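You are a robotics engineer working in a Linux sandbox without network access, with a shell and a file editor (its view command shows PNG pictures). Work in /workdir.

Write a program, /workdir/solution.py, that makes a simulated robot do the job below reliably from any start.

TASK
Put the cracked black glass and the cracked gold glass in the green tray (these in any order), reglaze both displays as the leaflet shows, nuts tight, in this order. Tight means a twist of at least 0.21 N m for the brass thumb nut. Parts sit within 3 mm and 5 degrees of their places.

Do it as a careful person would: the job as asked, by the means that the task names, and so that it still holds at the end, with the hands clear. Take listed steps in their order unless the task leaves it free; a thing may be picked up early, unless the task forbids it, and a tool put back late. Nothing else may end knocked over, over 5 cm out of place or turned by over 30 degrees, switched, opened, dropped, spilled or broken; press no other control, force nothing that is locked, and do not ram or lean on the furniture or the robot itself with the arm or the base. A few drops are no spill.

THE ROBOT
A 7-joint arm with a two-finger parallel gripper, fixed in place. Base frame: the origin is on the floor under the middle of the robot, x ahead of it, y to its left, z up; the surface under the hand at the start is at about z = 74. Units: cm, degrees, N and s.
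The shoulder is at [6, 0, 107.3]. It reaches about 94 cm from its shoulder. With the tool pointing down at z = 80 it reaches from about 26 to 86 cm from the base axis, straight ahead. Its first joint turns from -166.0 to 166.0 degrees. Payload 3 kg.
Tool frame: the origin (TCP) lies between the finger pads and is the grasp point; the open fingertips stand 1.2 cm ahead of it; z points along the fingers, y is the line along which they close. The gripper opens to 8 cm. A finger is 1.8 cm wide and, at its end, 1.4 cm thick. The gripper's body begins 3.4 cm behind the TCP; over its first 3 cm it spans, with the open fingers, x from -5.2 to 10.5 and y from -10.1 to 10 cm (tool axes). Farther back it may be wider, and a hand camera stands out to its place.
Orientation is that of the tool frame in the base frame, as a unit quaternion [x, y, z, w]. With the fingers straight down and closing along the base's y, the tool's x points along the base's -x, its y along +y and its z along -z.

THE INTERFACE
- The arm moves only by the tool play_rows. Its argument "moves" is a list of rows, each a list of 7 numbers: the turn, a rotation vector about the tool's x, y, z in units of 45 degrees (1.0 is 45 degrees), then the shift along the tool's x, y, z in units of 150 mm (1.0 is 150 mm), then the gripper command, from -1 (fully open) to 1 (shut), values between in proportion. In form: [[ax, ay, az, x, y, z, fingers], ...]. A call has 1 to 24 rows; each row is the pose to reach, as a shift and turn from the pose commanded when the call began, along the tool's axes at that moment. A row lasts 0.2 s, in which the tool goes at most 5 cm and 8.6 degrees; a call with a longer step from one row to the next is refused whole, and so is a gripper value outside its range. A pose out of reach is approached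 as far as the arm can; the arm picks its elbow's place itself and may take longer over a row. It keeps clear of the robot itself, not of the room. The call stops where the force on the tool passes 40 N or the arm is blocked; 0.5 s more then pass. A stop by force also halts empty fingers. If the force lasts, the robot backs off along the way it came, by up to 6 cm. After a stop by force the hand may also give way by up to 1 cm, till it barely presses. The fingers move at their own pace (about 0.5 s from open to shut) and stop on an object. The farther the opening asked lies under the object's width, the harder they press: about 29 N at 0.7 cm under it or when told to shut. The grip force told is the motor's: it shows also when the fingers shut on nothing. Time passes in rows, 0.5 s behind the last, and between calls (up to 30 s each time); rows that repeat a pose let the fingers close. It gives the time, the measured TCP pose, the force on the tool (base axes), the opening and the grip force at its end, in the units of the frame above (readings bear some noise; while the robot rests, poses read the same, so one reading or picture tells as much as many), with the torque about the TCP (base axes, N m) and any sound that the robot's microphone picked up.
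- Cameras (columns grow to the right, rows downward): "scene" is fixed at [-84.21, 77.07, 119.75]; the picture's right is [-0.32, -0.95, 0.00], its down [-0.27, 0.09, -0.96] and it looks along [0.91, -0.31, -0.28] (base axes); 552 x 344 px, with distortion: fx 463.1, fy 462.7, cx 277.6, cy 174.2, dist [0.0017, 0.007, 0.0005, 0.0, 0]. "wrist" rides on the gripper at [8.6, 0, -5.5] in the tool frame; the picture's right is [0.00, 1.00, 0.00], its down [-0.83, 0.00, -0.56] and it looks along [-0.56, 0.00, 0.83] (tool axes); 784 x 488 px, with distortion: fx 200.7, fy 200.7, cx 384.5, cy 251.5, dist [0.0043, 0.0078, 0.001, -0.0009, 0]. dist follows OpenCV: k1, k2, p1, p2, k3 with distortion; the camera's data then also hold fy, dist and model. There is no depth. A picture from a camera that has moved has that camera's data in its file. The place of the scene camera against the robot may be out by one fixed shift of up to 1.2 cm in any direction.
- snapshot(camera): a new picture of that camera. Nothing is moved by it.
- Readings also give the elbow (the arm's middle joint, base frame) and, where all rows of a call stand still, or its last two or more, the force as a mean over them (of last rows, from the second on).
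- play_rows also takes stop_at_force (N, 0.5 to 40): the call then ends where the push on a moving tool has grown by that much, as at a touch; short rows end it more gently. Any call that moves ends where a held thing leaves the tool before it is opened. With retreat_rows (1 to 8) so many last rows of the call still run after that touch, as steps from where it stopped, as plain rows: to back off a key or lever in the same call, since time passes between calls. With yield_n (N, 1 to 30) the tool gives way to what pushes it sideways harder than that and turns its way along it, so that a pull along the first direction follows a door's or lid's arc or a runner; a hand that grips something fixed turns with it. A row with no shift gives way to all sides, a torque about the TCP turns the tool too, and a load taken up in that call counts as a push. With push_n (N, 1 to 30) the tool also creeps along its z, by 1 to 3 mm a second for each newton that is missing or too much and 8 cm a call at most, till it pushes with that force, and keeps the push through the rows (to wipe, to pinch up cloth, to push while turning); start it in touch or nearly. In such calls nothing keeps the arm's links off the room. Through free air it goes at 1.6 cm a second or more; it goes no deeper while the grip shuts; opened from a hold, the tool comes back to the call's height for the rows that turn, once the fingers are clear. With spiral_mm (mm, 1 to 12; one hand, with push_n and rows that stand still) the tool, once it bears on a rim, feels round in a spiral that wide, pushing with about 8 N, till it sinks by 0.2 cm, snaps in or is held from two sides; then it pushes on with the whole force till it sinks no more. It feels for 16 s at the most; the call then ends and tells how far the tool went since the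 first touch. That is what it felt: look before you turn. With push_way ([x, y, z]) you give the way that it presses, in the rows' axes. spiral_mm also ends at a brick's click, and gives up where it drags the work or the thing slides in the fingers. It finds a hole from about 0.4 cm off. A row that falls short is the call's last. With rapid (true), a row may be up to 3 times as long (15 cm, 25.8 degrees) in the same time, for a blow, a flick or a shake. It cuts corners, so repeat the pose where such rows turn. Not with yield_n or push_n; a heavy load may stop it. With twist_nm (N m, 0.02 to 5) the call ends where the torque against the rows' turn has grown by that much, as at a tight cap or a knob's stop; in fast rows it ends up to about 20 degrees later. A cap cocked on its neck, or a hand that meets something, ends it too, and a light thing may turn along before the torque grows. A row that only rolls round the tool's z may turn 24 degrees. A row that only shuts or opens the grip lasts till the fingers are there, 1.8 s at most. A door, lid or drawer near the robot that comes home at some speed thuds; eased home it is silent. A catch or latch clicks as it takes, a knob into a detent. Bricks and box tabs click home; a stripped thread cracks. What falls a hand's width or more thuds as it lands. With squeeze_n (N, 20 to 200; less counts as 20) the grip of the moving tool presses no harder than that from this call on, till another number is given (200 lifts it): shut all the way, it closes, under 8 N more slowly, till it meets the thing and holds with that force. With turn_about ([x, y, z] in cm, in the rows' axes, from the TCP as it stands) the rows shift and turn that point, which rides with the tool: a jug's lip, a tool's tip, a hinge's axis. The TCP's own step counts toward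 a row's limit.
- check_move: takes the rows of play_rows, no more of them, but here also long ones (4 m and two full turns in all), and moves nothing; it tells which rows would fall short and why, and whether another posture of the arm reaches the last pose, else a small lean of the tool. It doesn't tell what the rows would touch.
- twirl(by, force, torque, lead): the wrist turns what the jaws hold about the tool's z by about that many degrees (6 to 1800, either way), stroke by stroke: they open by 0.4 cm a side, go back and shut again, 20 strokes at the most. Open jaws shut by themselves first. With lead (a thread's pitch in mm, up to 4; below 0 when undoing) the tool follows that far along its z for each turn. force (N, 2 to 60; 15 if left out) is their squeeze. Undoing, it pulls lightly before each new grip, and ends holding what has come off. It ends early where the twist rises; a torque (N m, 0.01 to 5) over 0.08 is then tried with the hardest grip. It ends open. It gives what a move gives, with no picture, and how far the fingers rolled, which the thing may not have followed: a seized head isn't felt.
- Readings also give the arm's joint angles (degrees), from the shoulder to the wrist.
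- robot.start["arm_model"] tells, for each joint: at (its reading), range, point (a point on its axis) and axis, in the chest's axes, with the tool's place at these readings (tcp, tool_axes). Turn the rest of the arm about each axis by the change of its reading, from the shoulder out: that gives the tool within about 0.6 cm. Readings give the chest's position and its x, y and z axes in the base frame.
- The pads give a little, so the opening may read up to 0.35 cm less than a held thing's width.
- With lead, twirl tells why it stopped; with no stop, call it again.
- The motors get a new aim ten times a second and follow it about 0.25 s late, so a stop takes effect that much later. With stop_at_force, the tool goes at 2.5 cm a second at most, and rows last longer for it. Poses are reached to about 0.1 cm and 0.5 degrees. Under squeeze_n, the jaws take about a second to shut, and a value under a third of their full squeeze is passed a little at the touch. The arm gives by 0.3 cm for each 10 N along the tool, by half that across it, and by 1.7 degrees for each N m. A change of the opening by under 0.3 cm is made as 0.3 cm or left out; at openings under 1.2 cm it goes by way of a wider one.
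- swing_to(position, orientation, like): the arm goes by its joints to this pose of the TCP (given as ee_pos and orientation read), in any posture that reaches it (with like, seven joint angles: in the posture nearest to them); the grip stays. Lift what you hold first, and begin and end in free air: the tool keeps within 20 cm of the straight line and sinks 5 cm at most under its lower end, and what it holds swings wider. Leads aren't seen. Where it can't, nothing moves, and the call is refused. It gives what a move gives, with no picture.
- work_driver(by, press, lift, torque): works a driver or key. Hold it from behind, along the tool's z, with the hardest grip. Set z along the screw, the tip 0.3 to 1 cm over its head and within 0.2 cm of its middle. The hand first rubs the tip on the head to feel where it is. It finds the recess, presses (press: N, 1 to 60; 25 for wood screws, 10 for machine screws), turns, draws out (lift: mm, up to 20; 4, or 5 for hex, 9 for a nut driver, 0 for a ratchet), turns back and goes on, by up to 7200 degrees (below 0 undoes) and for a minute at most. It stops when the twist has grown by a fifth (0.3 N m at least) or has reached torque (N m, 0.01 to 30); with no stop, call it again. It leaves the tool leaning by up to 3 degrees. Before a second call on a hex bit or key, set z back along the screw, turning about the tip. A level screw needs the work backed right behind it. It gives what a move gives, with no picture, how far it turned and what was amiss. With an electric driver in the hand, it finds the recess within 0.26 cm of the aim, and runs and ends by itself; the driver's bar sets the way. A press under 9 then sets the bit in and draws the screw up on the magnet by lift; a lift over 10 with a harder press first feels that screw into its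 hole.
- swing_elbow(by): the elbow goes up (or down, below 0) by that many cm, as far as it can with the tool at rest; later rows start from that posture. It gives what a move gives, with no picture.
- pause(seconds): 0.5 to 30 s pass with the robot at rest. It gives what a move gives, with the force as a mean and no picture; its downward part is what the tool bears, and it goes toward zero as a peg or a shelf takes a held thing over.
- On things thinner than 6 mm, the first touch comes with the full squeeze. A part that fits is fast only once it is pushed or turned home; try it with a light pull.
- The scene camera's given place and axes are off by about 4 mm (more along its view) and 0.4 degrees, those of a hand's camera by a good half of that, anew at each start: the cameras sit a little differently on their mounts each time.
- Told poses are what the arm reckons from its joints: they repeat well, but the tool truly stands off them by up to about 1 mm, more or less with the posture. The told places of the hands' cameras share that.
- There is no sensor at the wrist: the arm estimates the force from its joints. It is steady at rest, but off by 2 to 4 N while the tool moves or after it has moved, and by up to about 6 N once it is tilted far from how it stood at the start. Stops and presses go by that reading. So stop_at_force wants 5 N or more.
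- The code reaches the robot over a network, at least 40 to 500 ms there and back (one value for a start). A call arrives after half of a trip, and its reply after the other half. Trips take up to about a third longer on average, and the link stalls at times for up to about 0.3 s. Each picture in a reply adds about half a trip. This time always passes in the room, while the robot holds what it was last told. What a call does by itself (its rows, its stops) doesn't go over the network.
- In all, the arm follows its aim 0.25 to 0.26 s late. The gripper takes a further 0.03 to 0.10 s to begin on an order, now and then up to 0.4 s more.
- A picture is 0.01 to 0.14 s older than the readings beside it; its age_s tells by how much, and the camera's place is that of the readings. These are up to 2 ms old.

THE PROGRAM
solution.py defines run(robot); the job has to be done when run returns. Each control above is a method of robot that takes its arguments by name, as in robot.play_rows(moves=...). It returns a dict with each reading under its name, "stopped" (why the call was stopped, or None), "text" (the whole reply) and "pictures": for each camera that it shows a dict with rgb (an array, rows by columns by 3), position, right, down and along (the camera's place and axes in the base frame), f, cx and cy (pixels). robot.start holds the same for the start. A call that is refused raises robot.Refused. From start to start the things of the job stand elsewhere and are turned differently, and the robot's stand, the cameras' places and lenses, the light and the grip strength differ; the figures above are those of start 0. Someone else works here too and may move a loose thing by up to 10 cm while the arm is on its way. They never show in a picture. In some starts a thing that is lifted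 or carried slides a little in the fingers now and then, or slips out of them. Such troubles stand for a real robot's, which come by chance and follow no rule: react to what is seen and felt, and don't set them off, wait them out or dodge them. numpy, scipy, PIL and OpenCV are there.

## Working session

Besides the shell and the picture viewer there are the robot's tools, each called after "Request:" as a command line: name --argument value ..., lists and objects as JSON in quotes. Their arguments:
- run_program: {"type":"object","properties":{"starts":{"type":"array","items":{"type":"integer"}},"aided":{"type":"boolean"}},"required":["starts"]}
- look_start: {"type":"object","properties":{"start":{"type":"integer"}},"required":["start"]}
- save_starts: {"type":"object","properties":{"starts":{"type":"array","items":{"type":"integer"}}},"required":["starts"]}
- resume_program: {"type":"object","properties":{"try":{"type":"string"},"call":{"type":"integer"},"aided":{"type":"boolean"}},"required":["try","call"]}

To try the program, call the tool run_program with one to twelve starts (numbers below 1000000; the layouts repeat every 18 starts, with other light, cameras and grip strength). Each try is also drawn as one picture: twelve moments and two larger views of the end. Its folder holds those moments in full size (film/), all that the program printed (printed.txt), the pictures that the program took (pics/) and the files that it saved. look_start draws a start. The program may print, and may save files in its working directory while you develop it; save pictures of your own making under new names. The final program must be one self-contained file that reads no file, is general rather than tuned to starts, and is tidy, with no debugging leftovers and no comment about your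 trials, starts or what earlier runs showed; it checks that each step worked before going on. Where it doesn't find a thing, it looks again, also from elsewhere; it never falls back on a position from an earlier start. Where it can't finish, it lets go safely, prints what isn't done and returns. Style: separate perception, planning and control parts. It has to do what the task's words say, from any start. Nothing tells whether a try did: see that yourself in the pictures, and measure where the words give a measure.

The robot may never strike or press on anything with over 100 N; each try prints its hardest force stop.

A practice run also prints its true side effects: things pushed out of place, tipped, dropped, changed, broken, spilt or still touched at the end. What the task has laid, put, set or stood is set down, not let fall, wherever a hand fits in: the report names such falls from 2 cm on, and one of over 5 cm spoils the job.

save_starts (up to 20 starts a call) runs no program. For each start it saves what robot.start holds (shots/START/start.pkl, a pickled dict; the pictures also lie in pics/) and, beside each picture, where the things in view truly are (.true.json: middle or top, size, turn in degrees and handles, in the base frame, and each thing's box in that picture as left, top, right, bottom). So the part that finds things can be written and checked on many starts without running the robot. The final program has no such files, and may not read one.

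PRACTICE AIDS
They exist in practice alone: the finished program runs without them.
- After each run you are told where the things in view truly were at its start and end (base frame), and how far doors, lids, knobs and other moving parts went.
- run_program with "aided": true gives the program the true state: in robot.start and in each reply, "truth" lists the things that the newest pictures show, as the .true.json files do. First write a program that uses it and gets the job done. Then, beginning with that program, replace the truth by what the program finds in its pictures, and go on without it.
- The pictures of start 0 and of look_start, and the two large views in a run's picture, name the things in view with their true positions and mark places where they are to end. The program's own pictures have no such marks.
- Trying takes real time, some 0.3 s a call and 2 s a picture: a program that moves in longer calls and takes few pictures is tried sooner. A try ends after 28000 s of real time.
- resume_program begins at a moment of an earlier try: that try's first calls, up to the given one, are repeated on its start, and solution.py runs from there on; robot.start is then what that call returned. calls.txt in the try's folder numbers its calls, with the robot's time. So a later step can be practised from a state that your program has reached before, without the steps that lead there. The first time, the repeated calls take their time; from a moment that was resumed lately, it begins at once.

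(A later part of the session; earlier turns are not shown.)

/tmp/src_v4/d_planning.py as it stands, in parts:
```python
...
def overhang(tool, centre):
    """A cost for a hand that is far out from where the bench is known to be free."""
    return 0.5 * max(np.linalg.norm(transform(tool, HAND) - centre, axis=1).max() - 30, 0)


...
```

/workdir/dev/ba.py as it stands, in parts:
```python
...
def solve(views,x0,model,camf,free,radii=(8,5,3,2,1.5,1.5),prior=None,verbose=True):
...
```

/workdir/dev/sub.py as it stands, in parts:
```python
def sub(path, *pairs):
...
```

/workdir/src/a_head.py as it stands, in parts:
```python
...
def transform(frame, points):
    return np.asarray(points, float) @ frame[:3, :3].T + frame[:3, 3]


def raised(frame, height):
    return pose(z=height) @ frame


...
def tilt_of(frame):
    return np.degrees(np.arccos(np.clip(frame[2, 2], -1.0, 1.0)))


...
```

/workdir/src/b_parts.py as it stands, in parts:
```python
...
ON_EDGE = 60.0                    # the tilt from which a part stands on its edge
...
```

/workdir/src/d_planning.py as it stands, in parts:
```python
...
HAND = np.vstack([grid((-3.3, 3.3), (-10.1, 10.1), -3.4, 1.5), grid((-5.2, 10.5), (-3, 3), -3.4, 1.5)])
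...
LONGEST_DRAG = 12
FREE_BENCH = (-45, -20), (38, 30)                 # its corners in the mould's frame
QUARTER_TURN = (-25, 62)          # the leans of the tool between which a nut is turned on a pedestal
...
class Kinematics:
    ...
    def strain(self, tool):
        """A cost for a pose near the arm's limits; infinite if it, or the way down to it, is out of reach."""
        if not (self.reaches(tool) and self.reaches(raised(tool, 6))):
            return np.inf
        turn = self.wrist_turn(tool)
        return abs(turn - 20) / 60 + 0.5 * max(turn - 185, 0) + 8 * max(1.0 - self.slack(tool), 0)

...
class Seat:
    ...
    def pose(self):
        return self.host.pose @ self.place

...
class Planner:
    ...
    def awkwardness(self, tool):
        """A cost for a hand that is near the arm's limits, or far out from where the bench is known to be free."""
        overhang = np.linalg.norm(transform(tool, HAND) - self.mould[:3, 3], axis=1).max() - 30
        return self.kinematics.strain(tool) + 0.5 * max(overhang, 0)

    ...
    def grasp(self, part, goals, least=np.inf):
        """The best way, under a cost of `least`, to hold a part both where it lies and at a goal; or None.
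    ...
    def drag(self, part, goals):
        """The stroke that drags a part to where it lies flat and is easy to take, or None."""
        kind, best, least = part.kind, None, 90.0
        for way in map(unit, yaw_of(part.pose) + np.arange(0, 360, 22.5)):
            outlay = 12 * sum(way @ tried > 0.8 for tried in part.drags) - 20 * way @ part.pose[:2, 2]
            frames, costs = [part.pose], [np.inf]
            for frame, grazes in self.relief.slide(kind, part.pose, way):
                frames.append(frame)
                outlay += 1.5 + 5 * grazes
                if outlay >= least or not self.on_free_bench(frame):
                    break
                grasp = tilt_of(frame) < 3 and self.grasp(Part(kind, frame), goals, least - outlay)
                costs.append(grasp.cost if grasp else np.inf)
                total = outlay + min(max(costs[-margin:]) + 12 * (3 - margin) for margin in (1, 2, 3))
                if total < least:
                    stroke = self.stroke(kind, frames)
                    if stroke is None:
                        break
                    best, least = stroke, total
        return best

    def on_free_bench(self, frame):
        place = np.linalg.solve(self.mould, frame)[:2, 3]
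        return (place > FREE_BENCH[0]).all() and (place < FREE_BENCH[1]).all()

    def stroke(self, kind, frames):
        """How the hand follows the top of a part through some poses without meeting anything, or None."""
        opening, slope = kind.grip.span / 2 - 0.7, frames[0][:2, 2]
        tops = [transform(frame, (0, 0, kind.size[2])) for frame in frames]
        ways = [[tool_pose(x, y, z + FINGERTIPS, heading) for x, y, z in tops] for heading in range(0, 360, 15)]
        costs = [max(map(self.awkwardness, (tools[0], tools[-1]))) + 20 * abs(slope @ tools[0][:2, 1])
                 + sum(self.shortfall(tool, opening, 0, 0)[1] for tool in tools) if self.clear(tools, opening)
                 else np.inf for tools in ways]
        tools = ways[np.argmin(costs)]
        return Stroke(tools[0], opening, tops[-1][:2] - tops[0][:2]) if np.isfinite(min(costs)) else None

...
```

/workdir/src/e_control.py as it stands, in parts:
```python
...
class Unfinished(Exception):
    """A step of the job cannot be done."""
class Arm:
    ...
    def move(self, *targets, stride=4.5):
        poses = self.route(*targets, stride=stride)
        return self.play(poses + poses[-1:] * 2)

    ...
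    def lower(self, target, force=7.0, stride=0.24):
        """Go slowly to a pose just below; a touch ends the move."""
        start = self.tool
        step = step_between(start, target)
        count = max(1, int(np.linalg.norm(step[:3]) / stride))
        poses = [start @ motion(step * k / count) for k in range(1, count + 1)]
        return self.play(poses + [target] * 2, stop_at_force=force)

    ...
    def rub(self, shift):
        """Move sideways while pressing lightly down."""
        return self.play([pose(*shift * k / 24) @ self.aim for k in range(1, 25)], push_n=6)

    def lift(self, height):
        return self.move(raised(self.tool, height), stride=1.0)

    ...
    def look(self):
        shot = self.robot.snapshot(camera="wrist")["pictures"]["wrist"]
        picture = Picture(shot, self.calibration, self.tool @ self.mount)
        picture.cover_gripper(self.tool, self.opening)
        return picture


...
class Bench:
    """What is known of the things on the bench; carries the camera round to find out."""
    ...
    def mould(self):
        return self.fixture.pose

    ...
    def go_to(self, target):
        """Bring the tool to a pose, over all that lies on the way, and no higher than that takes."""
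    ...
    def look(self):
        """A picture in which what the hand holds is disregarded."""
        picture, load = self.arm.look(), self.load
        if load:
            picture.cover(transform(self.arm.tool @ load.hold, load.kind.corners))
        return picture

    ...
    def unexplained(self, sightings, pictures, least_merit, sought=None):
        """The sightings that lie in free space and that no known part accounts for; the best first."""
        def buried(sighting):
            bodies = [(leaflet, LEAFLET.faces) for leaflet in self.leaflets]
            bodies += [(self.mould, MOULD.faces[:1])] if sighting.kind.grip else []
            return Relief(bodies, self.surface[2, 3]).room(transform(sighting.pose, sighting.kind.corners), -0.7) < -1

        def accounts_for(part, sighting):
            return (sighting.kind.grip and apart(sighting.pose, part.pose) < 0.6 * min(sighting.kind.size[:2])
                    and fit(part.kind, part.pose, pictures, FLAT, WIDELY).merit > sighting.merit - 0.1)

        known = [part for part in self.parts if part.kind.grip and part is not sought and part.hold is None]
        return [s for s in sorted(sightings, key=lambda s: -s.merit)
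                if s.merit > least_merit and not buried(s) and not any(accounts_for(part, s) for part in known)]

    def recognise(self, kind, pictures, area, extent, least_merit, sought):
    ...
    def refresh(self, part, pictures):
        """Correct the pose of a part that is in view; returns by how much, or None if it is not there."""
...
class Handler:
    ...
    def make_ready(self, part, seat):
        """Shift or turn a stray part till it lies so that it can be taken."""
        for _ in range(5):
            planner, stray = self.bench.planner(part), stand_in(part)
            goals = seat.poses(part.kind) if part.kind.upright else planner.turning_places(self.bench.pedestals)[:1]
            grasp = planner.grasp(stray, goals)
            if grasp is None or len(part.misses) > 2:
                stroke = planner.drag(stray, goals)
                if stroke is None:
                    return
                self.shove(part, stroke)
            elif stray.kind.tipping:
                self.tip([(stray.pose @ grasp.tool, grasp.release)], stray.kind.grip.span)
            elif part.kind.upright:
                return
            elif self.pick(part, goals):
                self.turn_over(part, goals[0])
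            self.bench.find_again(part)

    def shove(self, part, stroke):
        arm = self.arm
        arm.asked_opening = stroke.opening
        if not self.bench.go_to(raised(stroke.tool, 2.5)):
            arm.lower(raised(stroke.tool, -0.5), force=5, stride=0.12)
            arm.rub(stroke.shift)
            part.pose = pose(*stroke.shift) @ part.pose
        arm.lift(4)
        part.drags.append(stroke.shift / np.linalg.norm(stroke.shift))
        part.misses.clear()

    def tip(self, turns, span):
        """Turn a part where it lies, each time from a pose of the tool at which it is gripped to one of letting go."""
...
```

```bash
cd /workdir && cat dev/sub.py dev/trace.py dev/drop.py dev/mk2.py dev/st.py; cat build.sh; ls dev
```

```text
def sub(path, *pairs):
    s=open('/workdir/'+path).read()
    for a,b in pairs:
        if isinstance(a,tuple):
            i=s.index(a[0]); j=s.index(a[1],i) if a[1] else len(s); assert s.count(a[0])==1,(path,a); s=s[:i]+b+s[j:]; continue
        assert s.count(a)==1,(path,a,s.count(a))
        s=s.replace(a,b)
    open('/workdir/'+path,'w').write(s)


# ---- dev tracing (not part of the final program) ----
import pickle, sys, time as _time
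np.set_printoptions(precision=2, suppress=True, linewidth=170)
LOG = []; _out = open('trace.txt', 'w'); _S = {}
def note(*a): print(*a, file=_out, flush=True)
def _where(n=2):
    f = sys._getframe(n); names = []
    while f and len(names) < 3:
        if f.f_code.co_name not in ('<listcomp>', '<genexpr>', '<lambda>', 'move', '_w'): names.append(f.f_code.co_name)
        f = f.f_back
    return '<'.join(names)
def _rel(P):
    M = _S['job'].bench.mould
    R = np.linalg.solve(M, P); r = step_between(levelled(R), R)
    return f'({R[0,3]:.2f} {R[1,3]:.2f} {R[2,3]:.2f} y{yaw_of(R):.1f} t{r[3]:.1f},{r[4]:.1f})'
def _truth(kind, P):
    T = [t for t in LOG[-1]['truth'] if t['name'] == kind.name and 'centre' in t]
    if not T: return ''
    t = min(T, key=lambda t: np.hypot(*(np.array(t['centre'][:2]) - P[:2, 3])))
    return f' TRUTH {_rel(pose(*t["centre"], t["yaw"]))[:-10]}) tilt {t["tilt"]}'
class _Proxy:
    def __init__(s, r): s.r = r; s.start = r.start; s.Refused = r.Refused; s.n = 0
    def __getattr__(s, name):
        def _w(**k):
            s.n += 1; r = getattr(s.r, name)(**k)
            if name == 'snapshot':
                a = _S['job'].arm; shot = r['pictures']['wrist']
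                LOG.append(dict(label=_where(3), call=s.n, tool=a.tool, mount=a.mount, opening=a.opening, truth=r.get('truth') or [], fits=[], shot={k: v for k, v in shot.items() if k != 'rgb'}))
            elif name == 'twirl': note(f'  #{s.n} twirl {k["by"]:.0f} rolled {r.get("fingers rolled")} strokes {r.get("strokes")} z{r["ee_pos"][2]} q7 {r["joint angles"][6]} t{r["t"]}', r['stopped'] or '')
            elif 'spiral_mm' in k: note(f'  #{s.n} SPIRAL z{r["ee_pos"][2]} t{r["t"]}', r['stopped'], [l for l in r['text'].split('\n') if 'spiral' in l or 'touch' in l])
            elif r.get('stopped'): note(f'  #{s.n} STOP {_where(3)}: {r["stopped"][8:70]} F={r["wrist_force"]} w={r["grip_width"]}')
            elif 'short' in r['text']: note(f'  #{s.n} SHORT {_where(3)}', r['text'][-200:])
            return r
        return _w
def _wrapfit(fn):
    def _w(kind, guess, pictures, *a, **k):
        s = fn(kind, guess, pictures, *a, **k); c = sys._getframe(1).f_code.co_name
        if c == '<genexpr>' and sys._getframe(2).f_code.co_name == 'refresh': c = 'refresh' + '' * kind.upright + '_flip' * (not kind.upright)
        if c not in ('track', '<listcomp>', '<genexpr>', 'detect', 'accounts_for', 'has_moved'):
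            d = step_between(guess, s.pose); LOG[-1]['fits'].append((kind.name, guess, s.pose, s.merit))
            T = [t for t in LOG[-1]['truth'] if t['name'] == kind.name]; tr = ''
            T = [t for t in T if 'centre' in t]
            if T: t = min(T, key=lambda t: np.hypot(*(np.array(t['centre'][:2]) - s.pose[:2, 3]))); tr = f' err{s.pose[:2,3]-t["centre"][:2]}'
            if c == 'measure_hold': tr += f' hold{np.linalg.solve(_S["job"].arm.tool, s.pose)[:3,3]}'
            note(f'  #{_S["robot"].n} {c[:12]:12s} {_rel(s.pose)} m{s.merit:.2f} moved {np.linalg.norm(d[:3]):.2f}/{np.linalg.norm(d[3:]):.1f}{tr}')
        return s
    return _w
fit = _wrapfit(fit); track = _wrapfit(track)
def _trace(cls, name, before=None, after=None):
    fn = getattr(cls, name)
    def _w(self, *a, **k):
        if before: note(before(self, *a, **k))
        r = fn(self, *a, **k)
        if after: note(after(self, r, *a, **k))
        return r
    setattr(cls, name, _w)
_trace(Handler, 'transfer', lambda s, p, *a: f'{p.kind.name} at {_rel(p.pose)} t={s.arm.reading["t"]} #{_S["robot"].n}')
_trace(Handler, 'approach', None, lambda s, r, *a: '  grasp ' + ('NONE' if r[0] is None else f'h{heading_of(r[0].tool):.0f} {transform(r[0].tool,(0,0,1.2))} lean {180-tilt_of(r[0].tool):.0f} open {r[0].opening:.1f}'))
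_trace(Bench, 'look_for', lambda s, k, *a: f'  LOOK_FOR {k.name} #{_S["robot"].n}', lambda s, r, *a: f'   found {_rel(r.pose)} m{r.merit:.2f} up={r.kind.upright}' + _truth(r.kind, r.pose))
_trace(Handler, 'shove', lambda s, p, k: f'  SHOVE #{_S["robot"].n} {_rel(k.tool @ POINTING_DOWN)} by {k.shift @ s.bench.mould[:2, :2]}')
_trace(Handler, 'turn_over', lambda s, p, k: f'  TURN_OVER #{_S["robot"].n} {_rel(k)}')
_trace(Handler, 'tip', lambda s, t, *a: f'  TIP #{_S["robot"].n} {_rel(t[0][0] @ POINTING_DOWN)} {_rel(t[0][1] @ POINTING_DOWN)}')
_trace(Handler, 'lead_in', lambda s, *a: '  LEAD_IN')
_trace(Planner, 'drag', None, lambda s, r, *a: f'  drag plan {r is not None} cpu {_time.process_time():.0f}')
_trace(Handler, 'put_back', lambda s: f'  put_back holding={s.bench.load is not None}')
_trace(Bench, 'find_mould', None, lambda s, r: (LOG.append((s.mould, s.arm.calibration.values.copy())), f'mould {s.mould[:3,3]} {yaw_of(s.mould):.2f} cal {s.arm.calibration.values}')[1])
_trace(Bench, 'take_stock', None, lambda s, r: 'stock ' + ' '.join(p.kind.name.split()[-1] for p in s.parts) + ' leaflets ' + ' '.join(_rel(l) for l in s.leaflets))
_trace(Job, 'gap_under', None, lambda s, r, n: f'  #{_S["robot"].n} gap {r:.2f} {_rel(n.pose)}')
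_trace(Bench, 'locate', lambda s, h: _S.update(before=h.pose) or f'  locate {h.kind.name}', lambda s, r, h: f'   shifted {step_between(_S["before"], h.pose)[[0,1,5]]}' if h.pose is not _S['before'] else '   same')
_hm = Bench.has_moved
def _has_moved(s, h, *a):
    r = _hm(s, h, *a)
    if r: note('  HAS_MOVED', h.kind.name)
    return r
Bench.has_moved = _has_moved
_mv, _lw = Arm.move, Arm.lower; MOVES = []
def move(s, *t, **k):
    a = s.tool; r = _mv(s, *t, **k); MOVES.append((sys._getframe(1).f_code.co_name, _S['robot'].n, a, t[-1], s.tool, r)); return r
def _lower(s, t, *a, **k):
    b = s.tool; r = _lw(s, t, *a, **k); MOVES.append(('lower', _S['robot'].n, b, t, s.tool, r)); return r
Arm.move, Arm.lower = move, _lower
_rt = Arm.resists_turning
def _resists(arm, squeeze):
    seen = []; play = arm.play
    def spy(*a, **k): r = play(*a, **k); seen.append(f'{arm.reading["ft_torque"][2]*100:.0f}/{arm.opening*100-280:.0f}'); g.append(arm.reading['gripper_force']); return r
    g = []; arm.play = spy; r = _rt(arm, squeeze); del arm.play; note('  RESISTS', r, max(g), *seen); return r
Arm.resists_turning = _resists
_trace(Job, '__init__', lambda s, r: _S.update(job=s) or 'start')
_run = run
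def _prepare(robot): return robot
def run(robot):
    _S['robot'] = _Proxy(robot); t = _time.time()
    try: _run(_prepare(_S['robot']))
    finally:
        note(f'real {_time.time()-t:.0f}s cpu {_time.process_time():.0f}s pictures {len(LOG)}'); pickle.dump(LOG, open('log.pkl', 'wb')); pickle.dump(MOVES, open('moves.pkl', 'wb'))


# ---- dev: lets each part go once on its way, to practise the recovery ----
DROP_KINDS = None; SKIP_TIGHTEN = False
_rng = np.random.default_rng(); _D = dict(k=None, done=set()); STATES = []
def _state(job):
    b = job.bench; idx = lambda p: None if p is None else ('fixture' if p is b.fixture else b.parts.index(p))
    return dict(call=_S['robot'].n, mould=b.mould, cal=job.arm.calibration.values.copy(), mount=job.arm.mount, leaflets=list(b.leaflets), supports=list(b.supports),
                parts=[(p.kind.name, p.pose.copy(), idx(p.host)) for p in b.parts], shoulder=job.arm.kinematics.shoulder)
_gt = Bench.go_to
def go_to(s, target):
    load = s.load
    if sys._getframe(1).f_code.co_name == 'carry' and load and id(load) not in _D['done'] and (DROP_KINDS is None or _rng.random() < DROP_KINDS.get(load.kind, 0) or _D['done'].add(id(load))):
        _D['done'].add(id(load)); _D['k'] = int(_rng.integers(1, 17)); r = _gt(s, target)
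        if _D['k'] is not None: _D['k'] = 0; s.arm.play([s.arm.tool] * 3)
        _S['job'].handler.holds(load); st = _state(_S['job']); st['part'] = s.parts.index(load); st['seat'] = (_D['seat'].place, _D['seat'].guided, _D['seat'].host.kind.name); STATES.append(st)
        pickle.dump(STATES, open('states.pkl', 'wb')); note(f'  LET FALL #{st["call"]} at {_rel(load.pose)}'); _D['fresh'] = True
        return r
    return _gt(s, target)
Bench.go_to = go_to
_pl = Arm.play
def play(s, poses, **o):
    k = _D['k']
    if k is None: return _pl(s, poses, **o)
    if k + 2 > len(poses) or k + 2 > 24:
        _D['k'] = max(k - len(poses) + 2, 0); return _pl(s, poses, **o)
    _D['k'] = None; f = 1 - 2 * s.asked_opening / 8; g = max(-1, f - 2 * 2.2 / 8)
    rows = [[*map(float, t[3:] / 45), *map(float, t[:3] / 15), float(f if i < k else g)] for i, t in enumerate(step_between(s.tool, p) for p in poses[:k + 2])]
    s.reading = s.robot.play_rows(moves=rows); _pl(s, [s.tool] * 3); return 'dropped'
Arm.play = play
_fa = Bench.find_again
def find_again(s, part):
    if _D.pop('fresh', 0) and EXTRA_VIEWS:
        x, y, _ = np.linalg.solve(s.mould, part.pose)[:3, 3]
        for h in (20, 160): s.view(s.mould @ tool_pose(np.clip(x, -45, 28), np.clip(y, -19, 10), 13, h))
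    try: _fa(s, part)
    finally:
        T = [t for t in LOG[-1]['truth'] if t['name'] == part.kind.name and 'centre' in t]
        if T: t = min(T, key=lambda t: np.hypot(*(np.array(t['centre'][:2]) - part.pose[:2, 3]))); note(f'   TRUTH {_rel(pose(*t["centre"], t["yaw"]))} tilt {t["tilt"]}')
EXTRA_VIEWS = True
Bench.find_again = find_again
_tr = Handler.transfer
def transfer(s, part, seat):
    _D['seat'] = seat
    try: return _tr(s, part, seat)
    except Unfinished as e:
        note('  FAILED', e); _D['failed'] = True; s.put_back(); part.host = seat.host
        return Part(part.kind, seat.pose)
Handler.transfer = transfer
_tn = Job.tighten_nuts
Job.tighten_nuts = lambda s: None if SKIP_TIGHTEN or _D.get('failed') else _tn(s)
# usage: mk2.py <run> <transfers done> <further transfers|99> [extra dev files] -> solution.py that resumes inside the next transfer
import sys,base64,subprocess
exec(open('/workdir/dev/lg.py').read())
M,cal,E=loadrun(sys.argv[1])
class A: pass
b=Bench(A()); b.fixture.pose=M; b.survey=lambda v:[pic(e,cal) for e in E[10:16] if abs(e['tool'][2,3]-M[2,3]-24)<1][:3]; b.take_stock()
print([p.kind.name.split()[-1] for p in b.parts],len(b.pedestals),len(b.leaflets))
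blob=base64.b64encode(pickle.dumps(dict(M=M.tolist(),cal=cal.values.tolist(),mount=E[0]['mount'].tolist(),leaflets=[l.tolist() for l in b.leaflets],pedestals=[l.tolist() for l in b.pedestals],parts=[(p.kind.name,p.pose.tolist()) for p in b.parts]))).decode()
open('/tmp/body.py','w').write(f'''

import base64
_B = pickle.loads(base64.b64decode("{blob}")); _N = dict(done={sys.argv[2]}, more={sys.argv[3]}, n=0); AT_TOOL = True
def _prepare(robot):
    st = robot.start; st.setdefault('arm_model', dict(point=[[5.97, 0, 0]])); st.setdefault('chest position', [0.03, 0, 107.3])
    if 'wrist' not in (st.get('pictures') or {{}}): st['pictures'] = robot.r.snapshot(camera='wrist')['pictures']
    return robot
def get_ready(job):
    arm, b = job.arm, job.bench; arm.mount = np.array(_B['mount']); arm.calibration.values = np.array(_B['cal']); arm.asked_opening = arm.opening
    b.fixture.pose = np.array(_B['M']); LOG.append((b.mould, arm.calibration.values.copy())); K = {{k.name: k for k in (*b.LOOSE_KINDS, DISPLAY)}}
    b.leaflets, b.pedestals = [list(map(np.array, _B[k])) for k in ('leaflets', 'pedestals')]; b.parts = [Part(K[n], np.array(p)) for n, p in _B['parts']]
Job.get_ready = get_ready
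_t2, _l2 = Handler.transfer, Bench.locate
def transfer(s, part, seat):
    _N['n'] += 1
    if _N['n'] <= _N['done']:
        part.pose, part.host = seat.pose, seat.host; return part
    if _N['n'] > _N['done'] + _N['more']: raise Unfinished('enough')
    if _N['n'] == _N['done'] + 1:
        _N['live'] = True
        if AT_TOOL: part.pose = pose(*s.arm.tool[:3, 3], yaw_of(part.pose))
        s.arm.lift(3); s.bench.find_again(part); s.bench.locate(seat.host); s.make_ready(part, seat)
    return _t2(s, part, seat)
Handler.transfer = transfer
Bench.locate = lambda s, h: _l2(s, h) if _N.get('live') else None
''')
subprocess.run(['/workdir/build.sh','dev/trace.py','/tmp/body.py']+sys.argv[4:])
# per-run digest: for each transfer, events worth knowing
import sys,re,glob
for d in sorted(sum((glob.glob(f'/workdir/runs/{a}*') for a in sys.argv[1:]),[]),key=lambda d:(d.split('/')[-1][:3],int(d.split('start')[-1]))):
    try: L=open(d+'/trace.txt').read().split('\n')
    except OSError: continue
    out=[];cur=None
    for l in L:
        m=re.match(r'(\w[\w ]+) at \(',l)
        if m: cur=dict(n=m[1].split()[-2][:3]+m[1].split()[-1][:2],ev='',z=None); out.append(cur); continue
        if cur is None: continue
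        if 'grasp h' in l:
            cur['z']=None; g=re.search(r'(-?[\d.]+) *\] lean (\d+)',l); cur['ev']+='g'+(f'L{g[2]}' if g[2]!='0' else '')
        if 'grasp NONE' in l: cur['ev']+='N'
        if 'left the tool' in l: cur['ev']+='[DROP]'
        elif 'STOP' in l: cur['ev']+='[40N]' if 'limit' in l else 's'
        if 'SPIRAL' in l: cur['ev']+='@'
        if 'SHORT' in l: cur['ev']+='[short]'
        if 'put_back holding=True' in l: cur['ev']+='P'
        if 'LOOK_FOR' in l and 'display' not in l or 'LOOK_FOR' in l and 'bar' in cur['n']: cur['ev']+='F'
        m=re.search(r'hold\[(.*)\]',l)
        if m:
            z=float(m[1].split()[2]); cur['ev']+='.'
            if cur['z'] is not None and abs(z-cur['z'])>.2: cur['ev']+=f'({z-cur["z"]:+.1f})'
            cur['z']=z
    print(d.split('/')[-1],' '.join(o['n']+':'+o['ev'].replace('g...','',1) for o in out if o['ev']!='g...'),L[-2][:12])
#!/bin/bash
# usage: build.sh [extra dev files...]
cd /workdir; cat src/*.py "$@" > solution.py; python3 -m py_compile solution.py && wc -l solution.py
ba.py
base0.py
cals.pkl
cam0.py
det.py
dims.py
drop.py
ds.py
errs.py
exp1.py
exp2.py
exp3.py
exp4.py
exp5.py
exp6.py
falls.pkl
falls.py
fl.py
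lay.py
lg.py
m1.json
m1.py
m2.py
m3.pkl
m3.py
m4.pkl
m4.py
m5.pkl
m5.py
m6.py
mk.py
mk2.py
mont.py
moulds.pkl
ob.py
refit.py
s1.py
s2.py
s3.py
st.py
sub.py
t1.py
tight1.py
trace.py
```

```bash
cd /workdir; grep -h -A3 "SHOVE" runs/03[2-9]*/trace.txt runs/04*/trace.txt | cut -c1-170 | head -60
```

```text
  SHOVE #18 (14.76 -7.50 0.38 y165.0 t-0.0,-0.0) by [-2.39 -7.64]
  LOOK_FOR new white glass #24
   found (12.75 -14.54 -1.89 y-18.4 t0.9,-1.7) m0.86 up=True TRUTH (12.78 -14.52 -1.73 y-18.0) tilt 2
new white glass at (12.75 -14.54 -1.89 y-18.4 t0.9,-1.7) t=411.4 #34
--
  SHOVE #15 (4.04 -13.67 1.60 y105.0 t0.0,-0.0) by [ 0.65 -2.41]
  LOOK_FOR black guide bar #21
   found (-1.18 -18.06 -0.83 y8.5 t89.7,0.4) m0.86 up=True TRUTH (-1.06 -18.72 -0.82 y-171.2 ) tilt 90
  SHOVE #31 (-1.19 -17.98 1.61 y98.8 t0.0,-0.0) by [-0.38  2.47]
  #34 STOP lower<_lower<shove: in row 22: the force on the tool changed by as much as was ask F=[1.1, -0.9, -1.2] w=0.0
  LOOK_FOR black guide bar #36
   found (-1.71 -15.73 -0.89 y10.2 t89.5,0.2) m0.85 up=True TRUTH (-1.55 -16.39 -0.82 y-170.2 ) tilt 90
  SHOVE #46 (-1.72 -15.66 1.54 y100.3 t0.0,-0.0) by [-0.45  2.46]
  #49 STOP lower<_lower<shove: in row 23: the force on the tool changed by as much as was ask F=[1.3, 0.5, 0.4] w=0.0
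  LOOK_FOR black guide bar #51
   found (-2.17 -13.39 -0.81 y11.5 t89.6,-0.2) m0.87 up=True TRUTH (-1.96 -13.98 -0.82 y-169.2 ) tilt 90
  SHOVE #61 (-1.87 -14.88 1.61 y101.4 t0.0,-0.0) by [ 0.49 -2.45]
  #64 STOP lower<_lower<shove: in row 24: the force on the tool changed by as much as was ask F=[0.4, -0.9, 1.7] w=0.0
  LOOK_FOR black guide bar #66
   found (-1.91 -13.85 -0.87 y10.9 t89.7,0.6) m0.87 up=True TRUTH (-1.75 -14.48 -0.82 y-169.2 ) tilt 90
  SHOVE #76 (-1.92 -13.78 1.59 y101.3 t-0.0,-0.0) by [-0.49  2.45]
  #79 STOP lower<_lower<shove: in row 23: the force on the tool changed by as much as was ask F=[1.6, -0.4, -0.5] w=0.0
  LOOK_FOR black guide bar #81
   found (-2.28 -11.47 -0.87 y11.4 t89.4,0.4) m0.85 up=True TRUTH (-2.17 -12.07 -0.82 y-168.2 ) tilt 90
--
  SHOVE #105 (-1.98 -12.99 1.58 y101.5 t-0.0,-0.0) by [ 0.5  -2.45]
  #108 STOP lower<_lower<shove: in row 24: the force on the tool changed by as much as was ask F=[1.3, -0.1, -0.7] w=0.0
  LOOK_FOR black guide bar #110
   found (-1.83 -13.78 -0.91 y11.1 t89.5,-0.1) m0.87 up=True TRUTH (-1.68 -14.41 -0.82 y-169.2 ) tilt 90
  SHOVE #120 (-1.85 -13.71 1.51 y101.0 t-0.0,-0.0) by [-0.48  2.45]
  #123 STOP lower<_lower<shove: in row 22: the force on the tool changed by as much as was ask F=[0.1, 0.5, 1.3] w=0.0
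  LOOK_FOR black guide bar #125
   found (-2.34 -11.35 -0.90 y10.8 t89.4,0.3) m0.85 up=True TRUTH (-2.24 -12.00 -0.82 y-169.2 ) tilt 90
  SHOVE #135 (-2.05 -12.85 1.54 y101.0 t0.0,-0.0) by [ 0.48 -2.45]
  #138 STOP lower<_lower<shove: in row 22: the force on the tool changed by as much as was ask F=[-0.1, 1.8, 1.6] w=0.0
  LOOK_FOR black guide bar #140
   found (-1.80 -13.70 -0.84 y11.0 t89.5,-0.2) m0.85 up=True TRUTH (-1.68 -14.26 -0.82 y-169.2 ) tilt 90
  SHOVE #150 (-1.82 -13.63 1.59 y100.8 t-0.0,-0.0) by [-0.47  2.46]
  #153 STOP lower<_lower<shove: in row 22: the force on the tool changed by as much as was ask F=[1.4, -0.2, 1.2] w=0.0
  LOOK_FOR black guide bar #155
   found (-2.26 -11.37 -0.93 y8.2 t89.6,-0.1) m0.84 up=True TRUTH (-2.17 -12.07 -0.82 y-172.2 ) tilt 90
  SHOVE #165 (-2.04 -12.88 1.49 y98.2 t0.0,-0.0) by [ 0.35 -2.47]
  #168 STOP lower<_lower<shove: in row 22: the force on the tool changed by as much as was ask F=[0.7, 0.4, 1.9] w=0.0
  LOOK_FOR black guide bar #170
   found (-1.92 -13.86 -0.80 y8.5 t89.9,-0.2) m0.85 up=True TRUTH (-1.82 -14.41 -0.82 y-172.2 ) tilt 90
--
  SHOVE #194 (-1.92 -13.77 1.52 y98.4 t-0.0,-0.0) by [-0.37  2.47]
  #197 STOP lower<_lower<shove: in row 21: the force on the tool changed by as much as was ask F=[1.5, 0.1, 1.0] w=0.0
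  LOOK_FOR black guide bar #199
   found (-2.27 -11.32 -0.97 y8.4 t89.5,0.1) m0.85 up=True TRUTH (-2.24 -12.00 -0.82 y-172.2 ) tilt 90
  SHOVE #209 (-2.05 -12.82 1.45 y98.4 t-0.0,-0.0) by [ 0.37 -2.47]
  #212 STOP lower<_lower<shove: in row 21: the force on the tool changed by as much as was ask F=[0.4, 0.5, 0.3] w=0.0
  LOOK_FOR black guide bar #214
   found (-1.96 -13.79 -0.86 y8.4 t89.7,-0.2) m0.85 up=True TRUTH (-1.82 -14.41 -0.82 y-172.2 ) tilt 90
  SHOVE #224 (-1.97 -13.71 1.56 y98.3 t-0.0,-0.0) by [-0.36  2.47]
  #227 STOP lower<_lower<shove: in row 22: the force on the tool changed by as much as was ask F=[-1.0, 1.6, 1.3] w=0.0
  LOOK_FOR black guide bar #229
   found (-2.35 -11.39 -0.95 y7.9 t89.7,0.1) m0.85 up=True TRUTH (-2.24 -12.00 -0.82 y-172.2 ) tilt 90
  SHOVE #239 (-2.13 -12.90 1.47 y98.0 t-0.0,-0.0) by [ 0.35 -2.48]
  #242 STOP lower<_lower<shove: in row 23: the force on the tool changed by as much as was ask F=[-0.5, -0.5, 1.4] w=0.0
```

```bash
cd /workdir && ls runs | tail -40; cat runs/044_start124/trace.txt | cut -c1-170 | head -70
```

```text
029_start119
029_start121
029_start122
029_start123
029_start124
030_start200
030_start201
030_start202
030_start203
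030_start204
030_start205
030_start206
030_start207
030_start208
030_start209
031_start300
031_start301
031_start302
031_start303
031_start304
031_start305
031_start306
031_start307
031_start308
031_start309
031_start310
031_start311
032_start304
033_start304
034_start304
035_start304
036_start304
037_start308
038_start308
039_start309
040_start301
041_start124
042_start301
043_start124
044_start124
start
  LOOK_FOR black guide bar #1
   found (3.66 -12.20 -0.84 y14.8 t89.2,0.4) m0.88 up=True TRUTH (3.91 -12.80 -0.82 y-165.2 ) tilt 90
  locate bonding mould
  #15 locate       (0.00 -0.02 -0.03 y-0.0 t-0.0,0.0) m0.83 moved 0.04/0.0 err[-0.06 -0.08]
   same
  drag plan True cpu 14
  SHOVE #15 (3.85 -12.90 1.57 y134.8 t0.0,-0.0) by [-0.91 -6.94]
  LOOK_FOR black guide bar #21
   found (-30.08 -21.86 -0.65 y179.7 t-107.2,-0.4) m0.51 up=True TRUTH (2.06 -39.31 -64.72 y78.8) tilt 47
  TIP #96 (-30.08 -22.55 0.64 y179.9 t0.0,-0.0) (-30.08 -24.23 1.61 y179.9 t-35.0,-0.0)
  LOOK_FOR black guide bar #104
   found (-37.96 -21.83 -0.70 y179.1 t-107.1,-1.6) m0.52 up=True TRUTH (1.99 -39.38 -64.72 y77.8) tilt 47
  TIP #175 (-37.96 -22.52 0.59 y-179.8 t0.0,-0.0) (-37.96 -24.20 1.61 y-179.8 t-35.0,-0.0)
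  #176 SHORT travel<go_to<tip ot's body; short by 0.7 cm and 5.0 degrees)
joints allow a turn about the tool's z of: [0.0, -170.0]
chest position: [0.0, 0.02, 107.32]
chest axes: [[1.0, 0.0, 0.0], [0.0, 1.0, 0.0], [0.0, 0.0, 1.0]]
  #177 SHORT tip<make_ready<transfer ot's body; short by 0.5 cm and 1.0 degrees)
joints allow a turn about the tool's z of: [0.0, -170.0]
chest position: [0.0, 0.02, 107.32]
chest axes: [[1.0, 0.0, 0.0], [0.0, 1.0, 0.0], [0.0, 0.0, 1.0]]
  LOOK_FOR black guide bar #179
   found (-42.70 -21.76 -0.88 y179.1 t-107.0,-1.6) m0.54 up=True TRUTH (1.92 -39.31 -64.72 y77.8) tilt 47
  TIP #250 (-42.70 -22.46 0.41 y-179.8 t0.0,-0.0) (-42.69 -24.14 1.61 y-179.8 t-35.0,-0.0)
  LOOK_FOR black guide bar #258
   found (-41.62 -21.80 -0.65 y-180.0 t-107.4,0.0) m0.53 up=True TRUTH (1.85 -39.38 -64.72 y76.8) tilt 47
  TIP #329 (-41.62 -22.49 0.63 y180.0 t-0.0,-0.0) (-41.62 -24.17 1.61 y180.0 t-35.0,-0.0)
  LOOK_FOR black guide bar #337
   found (-29.75 -21.83 -0.75 y179.7 t-107.3,-0.4) m0.52 up=True TRUTH (1.78 -39.31 -64.72 y76.8) tilt 47
black guide bar at (-29.75 -21.83 -0.75 y179.7 t-107.3,-0.4) t=1397.3 #407
  grasp NONE
  put_back holding=False
  put_back holding=False
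real 1582s cpu 433s pictures 198
```

```bash
cd /workdir && cat > /tmp/e1.py <<'EOF'
exec(open('/workdir/dev/sub.py').read())
sub('src/e_control.py',
("""                if stroke is None:
                    return
                self.shove(part, stroke)
            elif stray.kind.tipping:
                self.tip([(stray.pose @ grasp.tool, grasp.release)], stray.kind.grip.span)
""","""                if stroke is None:
                    return
                if self.comes_over(part, stroke.tool, stroke.opening):
                    self.shove(part, stroke)
            elif stray.kind.tipping:
                if self.comes_over(part, stray.pose @ grasp.tool, grasp.opening):
                    self.tip([(stray.pose @ grasp.tool, grasp.release)], stray.kind.grip.span)
"""),
(("    def shove(self, part, stroke):","        part.drags.append("),'''    def comes_over(self, part, tool, opening):
        """Bring the fingers over a pose at a stray part; returns whether the part is still seen there."""
        self.arm.asked_opening = opening
        if self.bench.go_to(raised(tool, 4)):
            return False
        change = self.bench.refresh(part, [self.arm.look()])
        return change is not None and change < 0.7

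    def shove(self, part, stroke):
        arm = self.arm
        if not arm.move(raised(stroke.tool, 2.0), stride=1.0):
            arm.lower(raised(stroke.tool, -0.5), force=5, stride=0.12)
            arm.rub(stroke.shift)
            part.pose = pose(*stroke.shift) @ part.pose
        arm.lift(4)
'''),
("""        for _ in range(5):
            planner, stray""","""        for _ in range(6):
            planner, stray"""),
("""        return [s for s in sorted(sightings, key=lambda s: -s.merit)
                if s.merit > least_merit and not buried(s) and not any(accounts_for(part, s) for part in known)]
""","""        clear = [s for s in sightings if s.merit > least_merit * (1.25 if tilt_of(s.pose) > ON_EDGE else 1.0)]
        return [s for s in sorted(clear, key=lambda s: -s.merit)
                if not buried(s) and not any(accounts_for(part, s) for part in known)]
"""))
sub('src/d_planning.py',
("FREE_BENCH = (-45, -20), (38, 30)                 # its corners in the mould's frame",
 "FREE_BENCH = (-48, -20), (40, 30)                 # its corners in the mould's frame"),
("if outlay >= least or not self.on_free_bench(frame):","if outlay >= least or self.overhang(kind, frame) > self.overhang(kind, part.pose):"),
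(("    def on_free_bench(self, frame):","    def stroke("),'''    def overhang(self, kind, frame):
        """How far a part stands out over where the bench is known to be free."""
        corners = transform(np.linalg.solve(self.mould, frame), kind.corners)[:, :2]
        return abs(corners - corners.clip(*FREE_BENCH)).max()

'''),
("""        overhang = np.linalg.norm(transform(tool, HAND) - self.mould[:3, 3], axis=1).max() - 30
        return self.kinematics.strain(tool) + 0.5 * max(overhang, 0)""","""        distance = np.linalg.norm(transform(tool, HAND) - self.mould[:3, 3], axis=1).max()
        return self.kinematics.strain(tool) + 0.5 * max(distance - 30, 0)"""))
EOF
python3 /tmp/e1.py && cat > /tmp/lim.py <<'EOF'

_fa9 = Bench.find_again; _C9 = dict(n=0)
def find_again(s, part):
    _C9['n'] += 1
    if _C9['n'] > 6: raise Unfinished('too many')
    return _fa9(s, part)
Bench.find_again = find_again
EOF
python3 dev/mk2.py 029_start124 4 1 /tmp/lim.py
```

```text
1865 solution.py
['tray', 'glass', 'glass', 'pad', 'pad', 'glass', 'display', 'bar', 'bar', 'nut', 'nut', 'plate', 'glass', 'display'] 6 2
```

Request:
resume_program --try "029_start124" --call 142 --aided true

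```text
start 124: the program ran to its end; ended at 387 s after 75 calls; force stops 0; side effects: none; picture: runs/045_start124/film.png
truly, at the start (base frame, cm): cracked black glass middle [9.5, 57.2, 76.8], turned -50.0 degrees; scrap top [25.1, 69.7, 74.4], turned -43.0 degrees; cracked gold glass middle [15.4, 50.1, 76.8], turned -50.0 degrees; bare display middle [8.3, 56.2, 76.6], turned -50.0 degrees; new white glass middle [40.8, 21.0, 76.6], turned -31.0 degrees; orange press pad middle [-0.4, 61.9, 76.7], turned -36.0 degrees; black guide bar middle [49.5, 56.4, 74.7], turned 109.0 degrees; bare display middle [14.2, 49.1, 76.6], turned -50.0 degrees; new white glass middle [48.7, 16.3, 76.6], turned -31.0 degrees; orange press pad middle [9.3, 75.3, 76.7], turned -71.0 degrees; black guide bar middle [28.9, 32.3, 74.7], turned 140.0 degrees; clear press plate middle [61.4, 31.6, 75.7], turned -45.0 degrees; brass thumb nut middle [57.0, 13.2, 74.7], turned -40.0 degrees; brass thumb nut middle [52.6, 9.0, 74.7], turned 116.0 degrees; new glass rest middle [44.7, 18.6, 75.2], turned -31.0 degrees; bonding mould middle [35.6, 44.3, 76.8], turned -45.0 degrees
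truly, at the end (base frame, cm): cracked black glass middle [24.2, 70.8, 74.7], turned -43.0 degrees; scrap top [25.1, 69.7, 74.4], turned -43.0 degrees; cracked gold glass middle [26.4, 68.8, 74.5], turned -43.0 degrees; bare display middle [32.6, 47.3, 76.7], turned -45.0 degrees; new white glass middle [40.8, 21.0, 76.6], turned -31.0 degrees; orange press pad middle [-0.4, 61.9, 76.7], turned -36.0 degrees; black guide bar middle [49.5, 56.4, 74.7], turned 109.0 degrees; bare display middle [38.6, 41.3, 76.7], turned -45.0 degrees; new white glass middle [48.7, 16.3, 76.6], turned -31.0 degrees; orange press pad middle [9.3, 75.3, 76.7], turned -71.0 degrees; black guide bar middle [31.1, 39.7, 76.7], turned 135.0 degrees; clear press plate middle [61.4, 31.6, 75.7], turned -45.0 degrees; brass thumb nut middle [57.0, 13.2, 74.7], turned -40.0 degrees; brass thumb nut middle [52.6, 9.0, 74.7], turned 116.0 degrees; bonding mould middle [35.6, 44.3, 76.8], turned -45.0 degrees; display rest middle [11.2, 52.6, 75.2], turned -50.0 degrees
Stopped: enough. Not done: set the guide bars on their dowels; lay the new glasses; lay the press pads; set the press plate over the studs; put the nuts on the studs; tighten the nuts.
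```

```bash
cd /workdir && cut -c1-170 runs/045_start124/trace.txt; python3 dev/mk2.py 031_start308 11 2 /tmp/lim.py
```

```text
start
  LOOK_FOR black guide bar #1
   found (3.66 -12.22 -0.76 y14.8 t89.3,0.4) m0.87 up=True TRUTH (3.91 -12.80 -0.82 y-165.2 ) tilt 90
  locate bonding mould
  #15 locate       (0.00 -0.01 -0.03 y-0.0 t0.0,0.0) m0.83 moved 0.04/0.0 err[-0.06 -0.07]
   same
  #17 refresh      (3.79 -12.36 -0.93 y18.0 t88.7,-2.8) m0.17 moved 0.25/2.4 err[ 7.22 -0.  ]
  LOOK_FOR black guide bar #17
   found (-1.56 -16.83 -0.82 y14.5 t89.0,0.9) m0.84 up=True TRUTH (-1.34 -17.45 -0.82 y-165.2 ) tilt 90
  #29 refresh      (-1.54 -16.73 -0.85 y15.0 t90.5,0.1) m1.00 moved 0.11/1.6 err[0.36 0.66]
  TIP #29 (-1.31 -17.77 0.87 y105.1 t0.0,-12.0) (-2.03 -15.09 1.66 y105.1 t-0.0,43.0)
  LOOK_FOR black guide bar #37
   found (-2.13 -15.23 -2.02 y22.4 t-1.5,0.2) m0.94 up=True TRUTH (-2.11 -15.11 -1.32 y-158.2 ) tilt 0
black guide bar at (-2.13 -15.23 -2.02 y22.4 t-1.5,0.2) t=335.2 #47
  #51 refresh      (-2.16 -15.23 -2.01 y22.4 t-0.0,-0.0) m0.90 moved 0.03/0.0 err[-0.12 -0.05]
  grasp h180 [-0.   -0.    0.26] lean 0 open 3.8
  #57 refresh      (-2.16 -15.23 -2.03 y22.3 t-0.0,-0.1) m0.84 moved 0.03/0.1 err[-0.12 -0.05]
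  #61 measure_hold (0.03 -6.46 3.22 y-0.0 t-0.8,0.2) m0.72 moved 0.04/1.1 err[-0.08 -0.07] hold[-0.02  0.02  1.44]
  #64 measure_hold (0.03 -6.37 1.42 y-0.0 t-0.2,0.2) m0.76 moved 0.03/0.3 err[-0.12 -0.01] hold[-0.02  0.03  1.47]
  #69 measure_hold (0.02 -6.37 0.63 y-0.1 t0.4,-0.3) m0.70 moved 0.01/0.4 err[-0.03  0.  ] hold[-0.01  0.02  1.48]
  #72 check        (0.07 -6.38 -0.02 y-0.2 t-0.3,-0.4) m0.74 moved 0.06/0.7 err[-0.   -0.04]
  put_back holding=False
real 166s cpu 39s pictures 27
1865 solution.py
['tray', 'glass', 'glass', 'pad', 'pad', 'glass', 'display', 'bar', 'bar', 'nut', 'nut', 'plate', 'glass', 'display'] 6 2
```

Request:
resume_program --try "031_start308" --call 367 --aided true

```text
start 308: the program ran to its end; ended at 1361 s after 294 calls; force stops 0; side effects: none; picture: runs/046_start308/film.png
truly, at the start (base frame, cm): cracked black glass middle [6.7, 49.7, 76.8], turned -34.0 degrees; scrap top [27.3, 62.1, 74.4], turned -156.0 degrees; cracked gold glass middle [14.2, 44.5, 76.8], turned -34.0 degrees; bare display middle [5.8, 48.4, 76.6], turned -34.0 degrees; new white glass middle [39.5, 15.4, 76.6], turned -53.0 degrees; orange press pad middle [0.5, 56.5, 76.7], turned -42.0 degrees; black guide bar middle [47.3, 49.5, 74.7], turned -81.0 degrees; bare display middle [13.3, 43.2, 76.6], turned -34.0 degrees; new white glass middle [45.0, 8.1, 76.6], turned -53.0 degrees; orange press pad middle [13.2, 71.5, 76.7], turned -37.0 degrees; black guide bar middle [20.4, 30.3, 74.7], turned -16.0 degrees; clear press plate middle [66.1, 25.9, 75.7], turned 150.0 degrees; brass thumb nut middle [57.7, 16.3, 74.7], turned -131.0 degrees; brass thumb nut middle [50.9, 21.1, 74.7], turned 175.0 degrees; new glass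 rest middle [42.3, 11.8, 75.2], turned -53.0 degrees; bonding mould middle [35.6, 37.2, 76.8], turned -45.0 degrees
truly, at the end (base frame, cm): cracked black glass middle [25.9, 61.5, 74.7], turned 24.0 degrees; scrap top [27.3, 62.1, 74.4], turned -156.0 degrees; cracked gold glass middle [28.7, 62.7, 74.5], turned 24.0 degrees; new white glass middle [38.6, 34.2, 76.9], turned -45.0 degrees; orange press pad middle [38.6, 34.2, 77.2], turned -45.0 degrees; black guide bar middle [40.1, 41.7, 76.7], turned -45.0 degrees; bare display middle [38.5, 34.2, 76.7], turned -45.0 degrees; new white glass middle [32.7, 40.1, 76.9], turned -45.0 degrees; orange press pad middle [32.6, 40.2, 77.2], turned -45.0 degrees; black guide bar middle [31.0, 32.6, 76.7], turned 135.0 degrees; clear press plate middle [35.5, 37.3, 79.2], turned 135.0 degrees; brass thumb nut middle [28.6, 44.1, 79.0], turned -77.0 degrees; brass thumb nut middle [42.4, 30.2, 79.0], turned -19.0 degrees; bonding mould middle [35.5, 37.2, 76.8], turned -45.0 degrees; green tray middle [27.3, 62.1, 75.2], turned -156.0 degrees; display rest middle [9.5, 45.8, 75.2], turned -34.0 degrees
Both displays are reglazed and the nuts are tight.
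```

```bash
cd /workdir; ./build.sh dev/trace.py
```

```text
1832 solution.py
```

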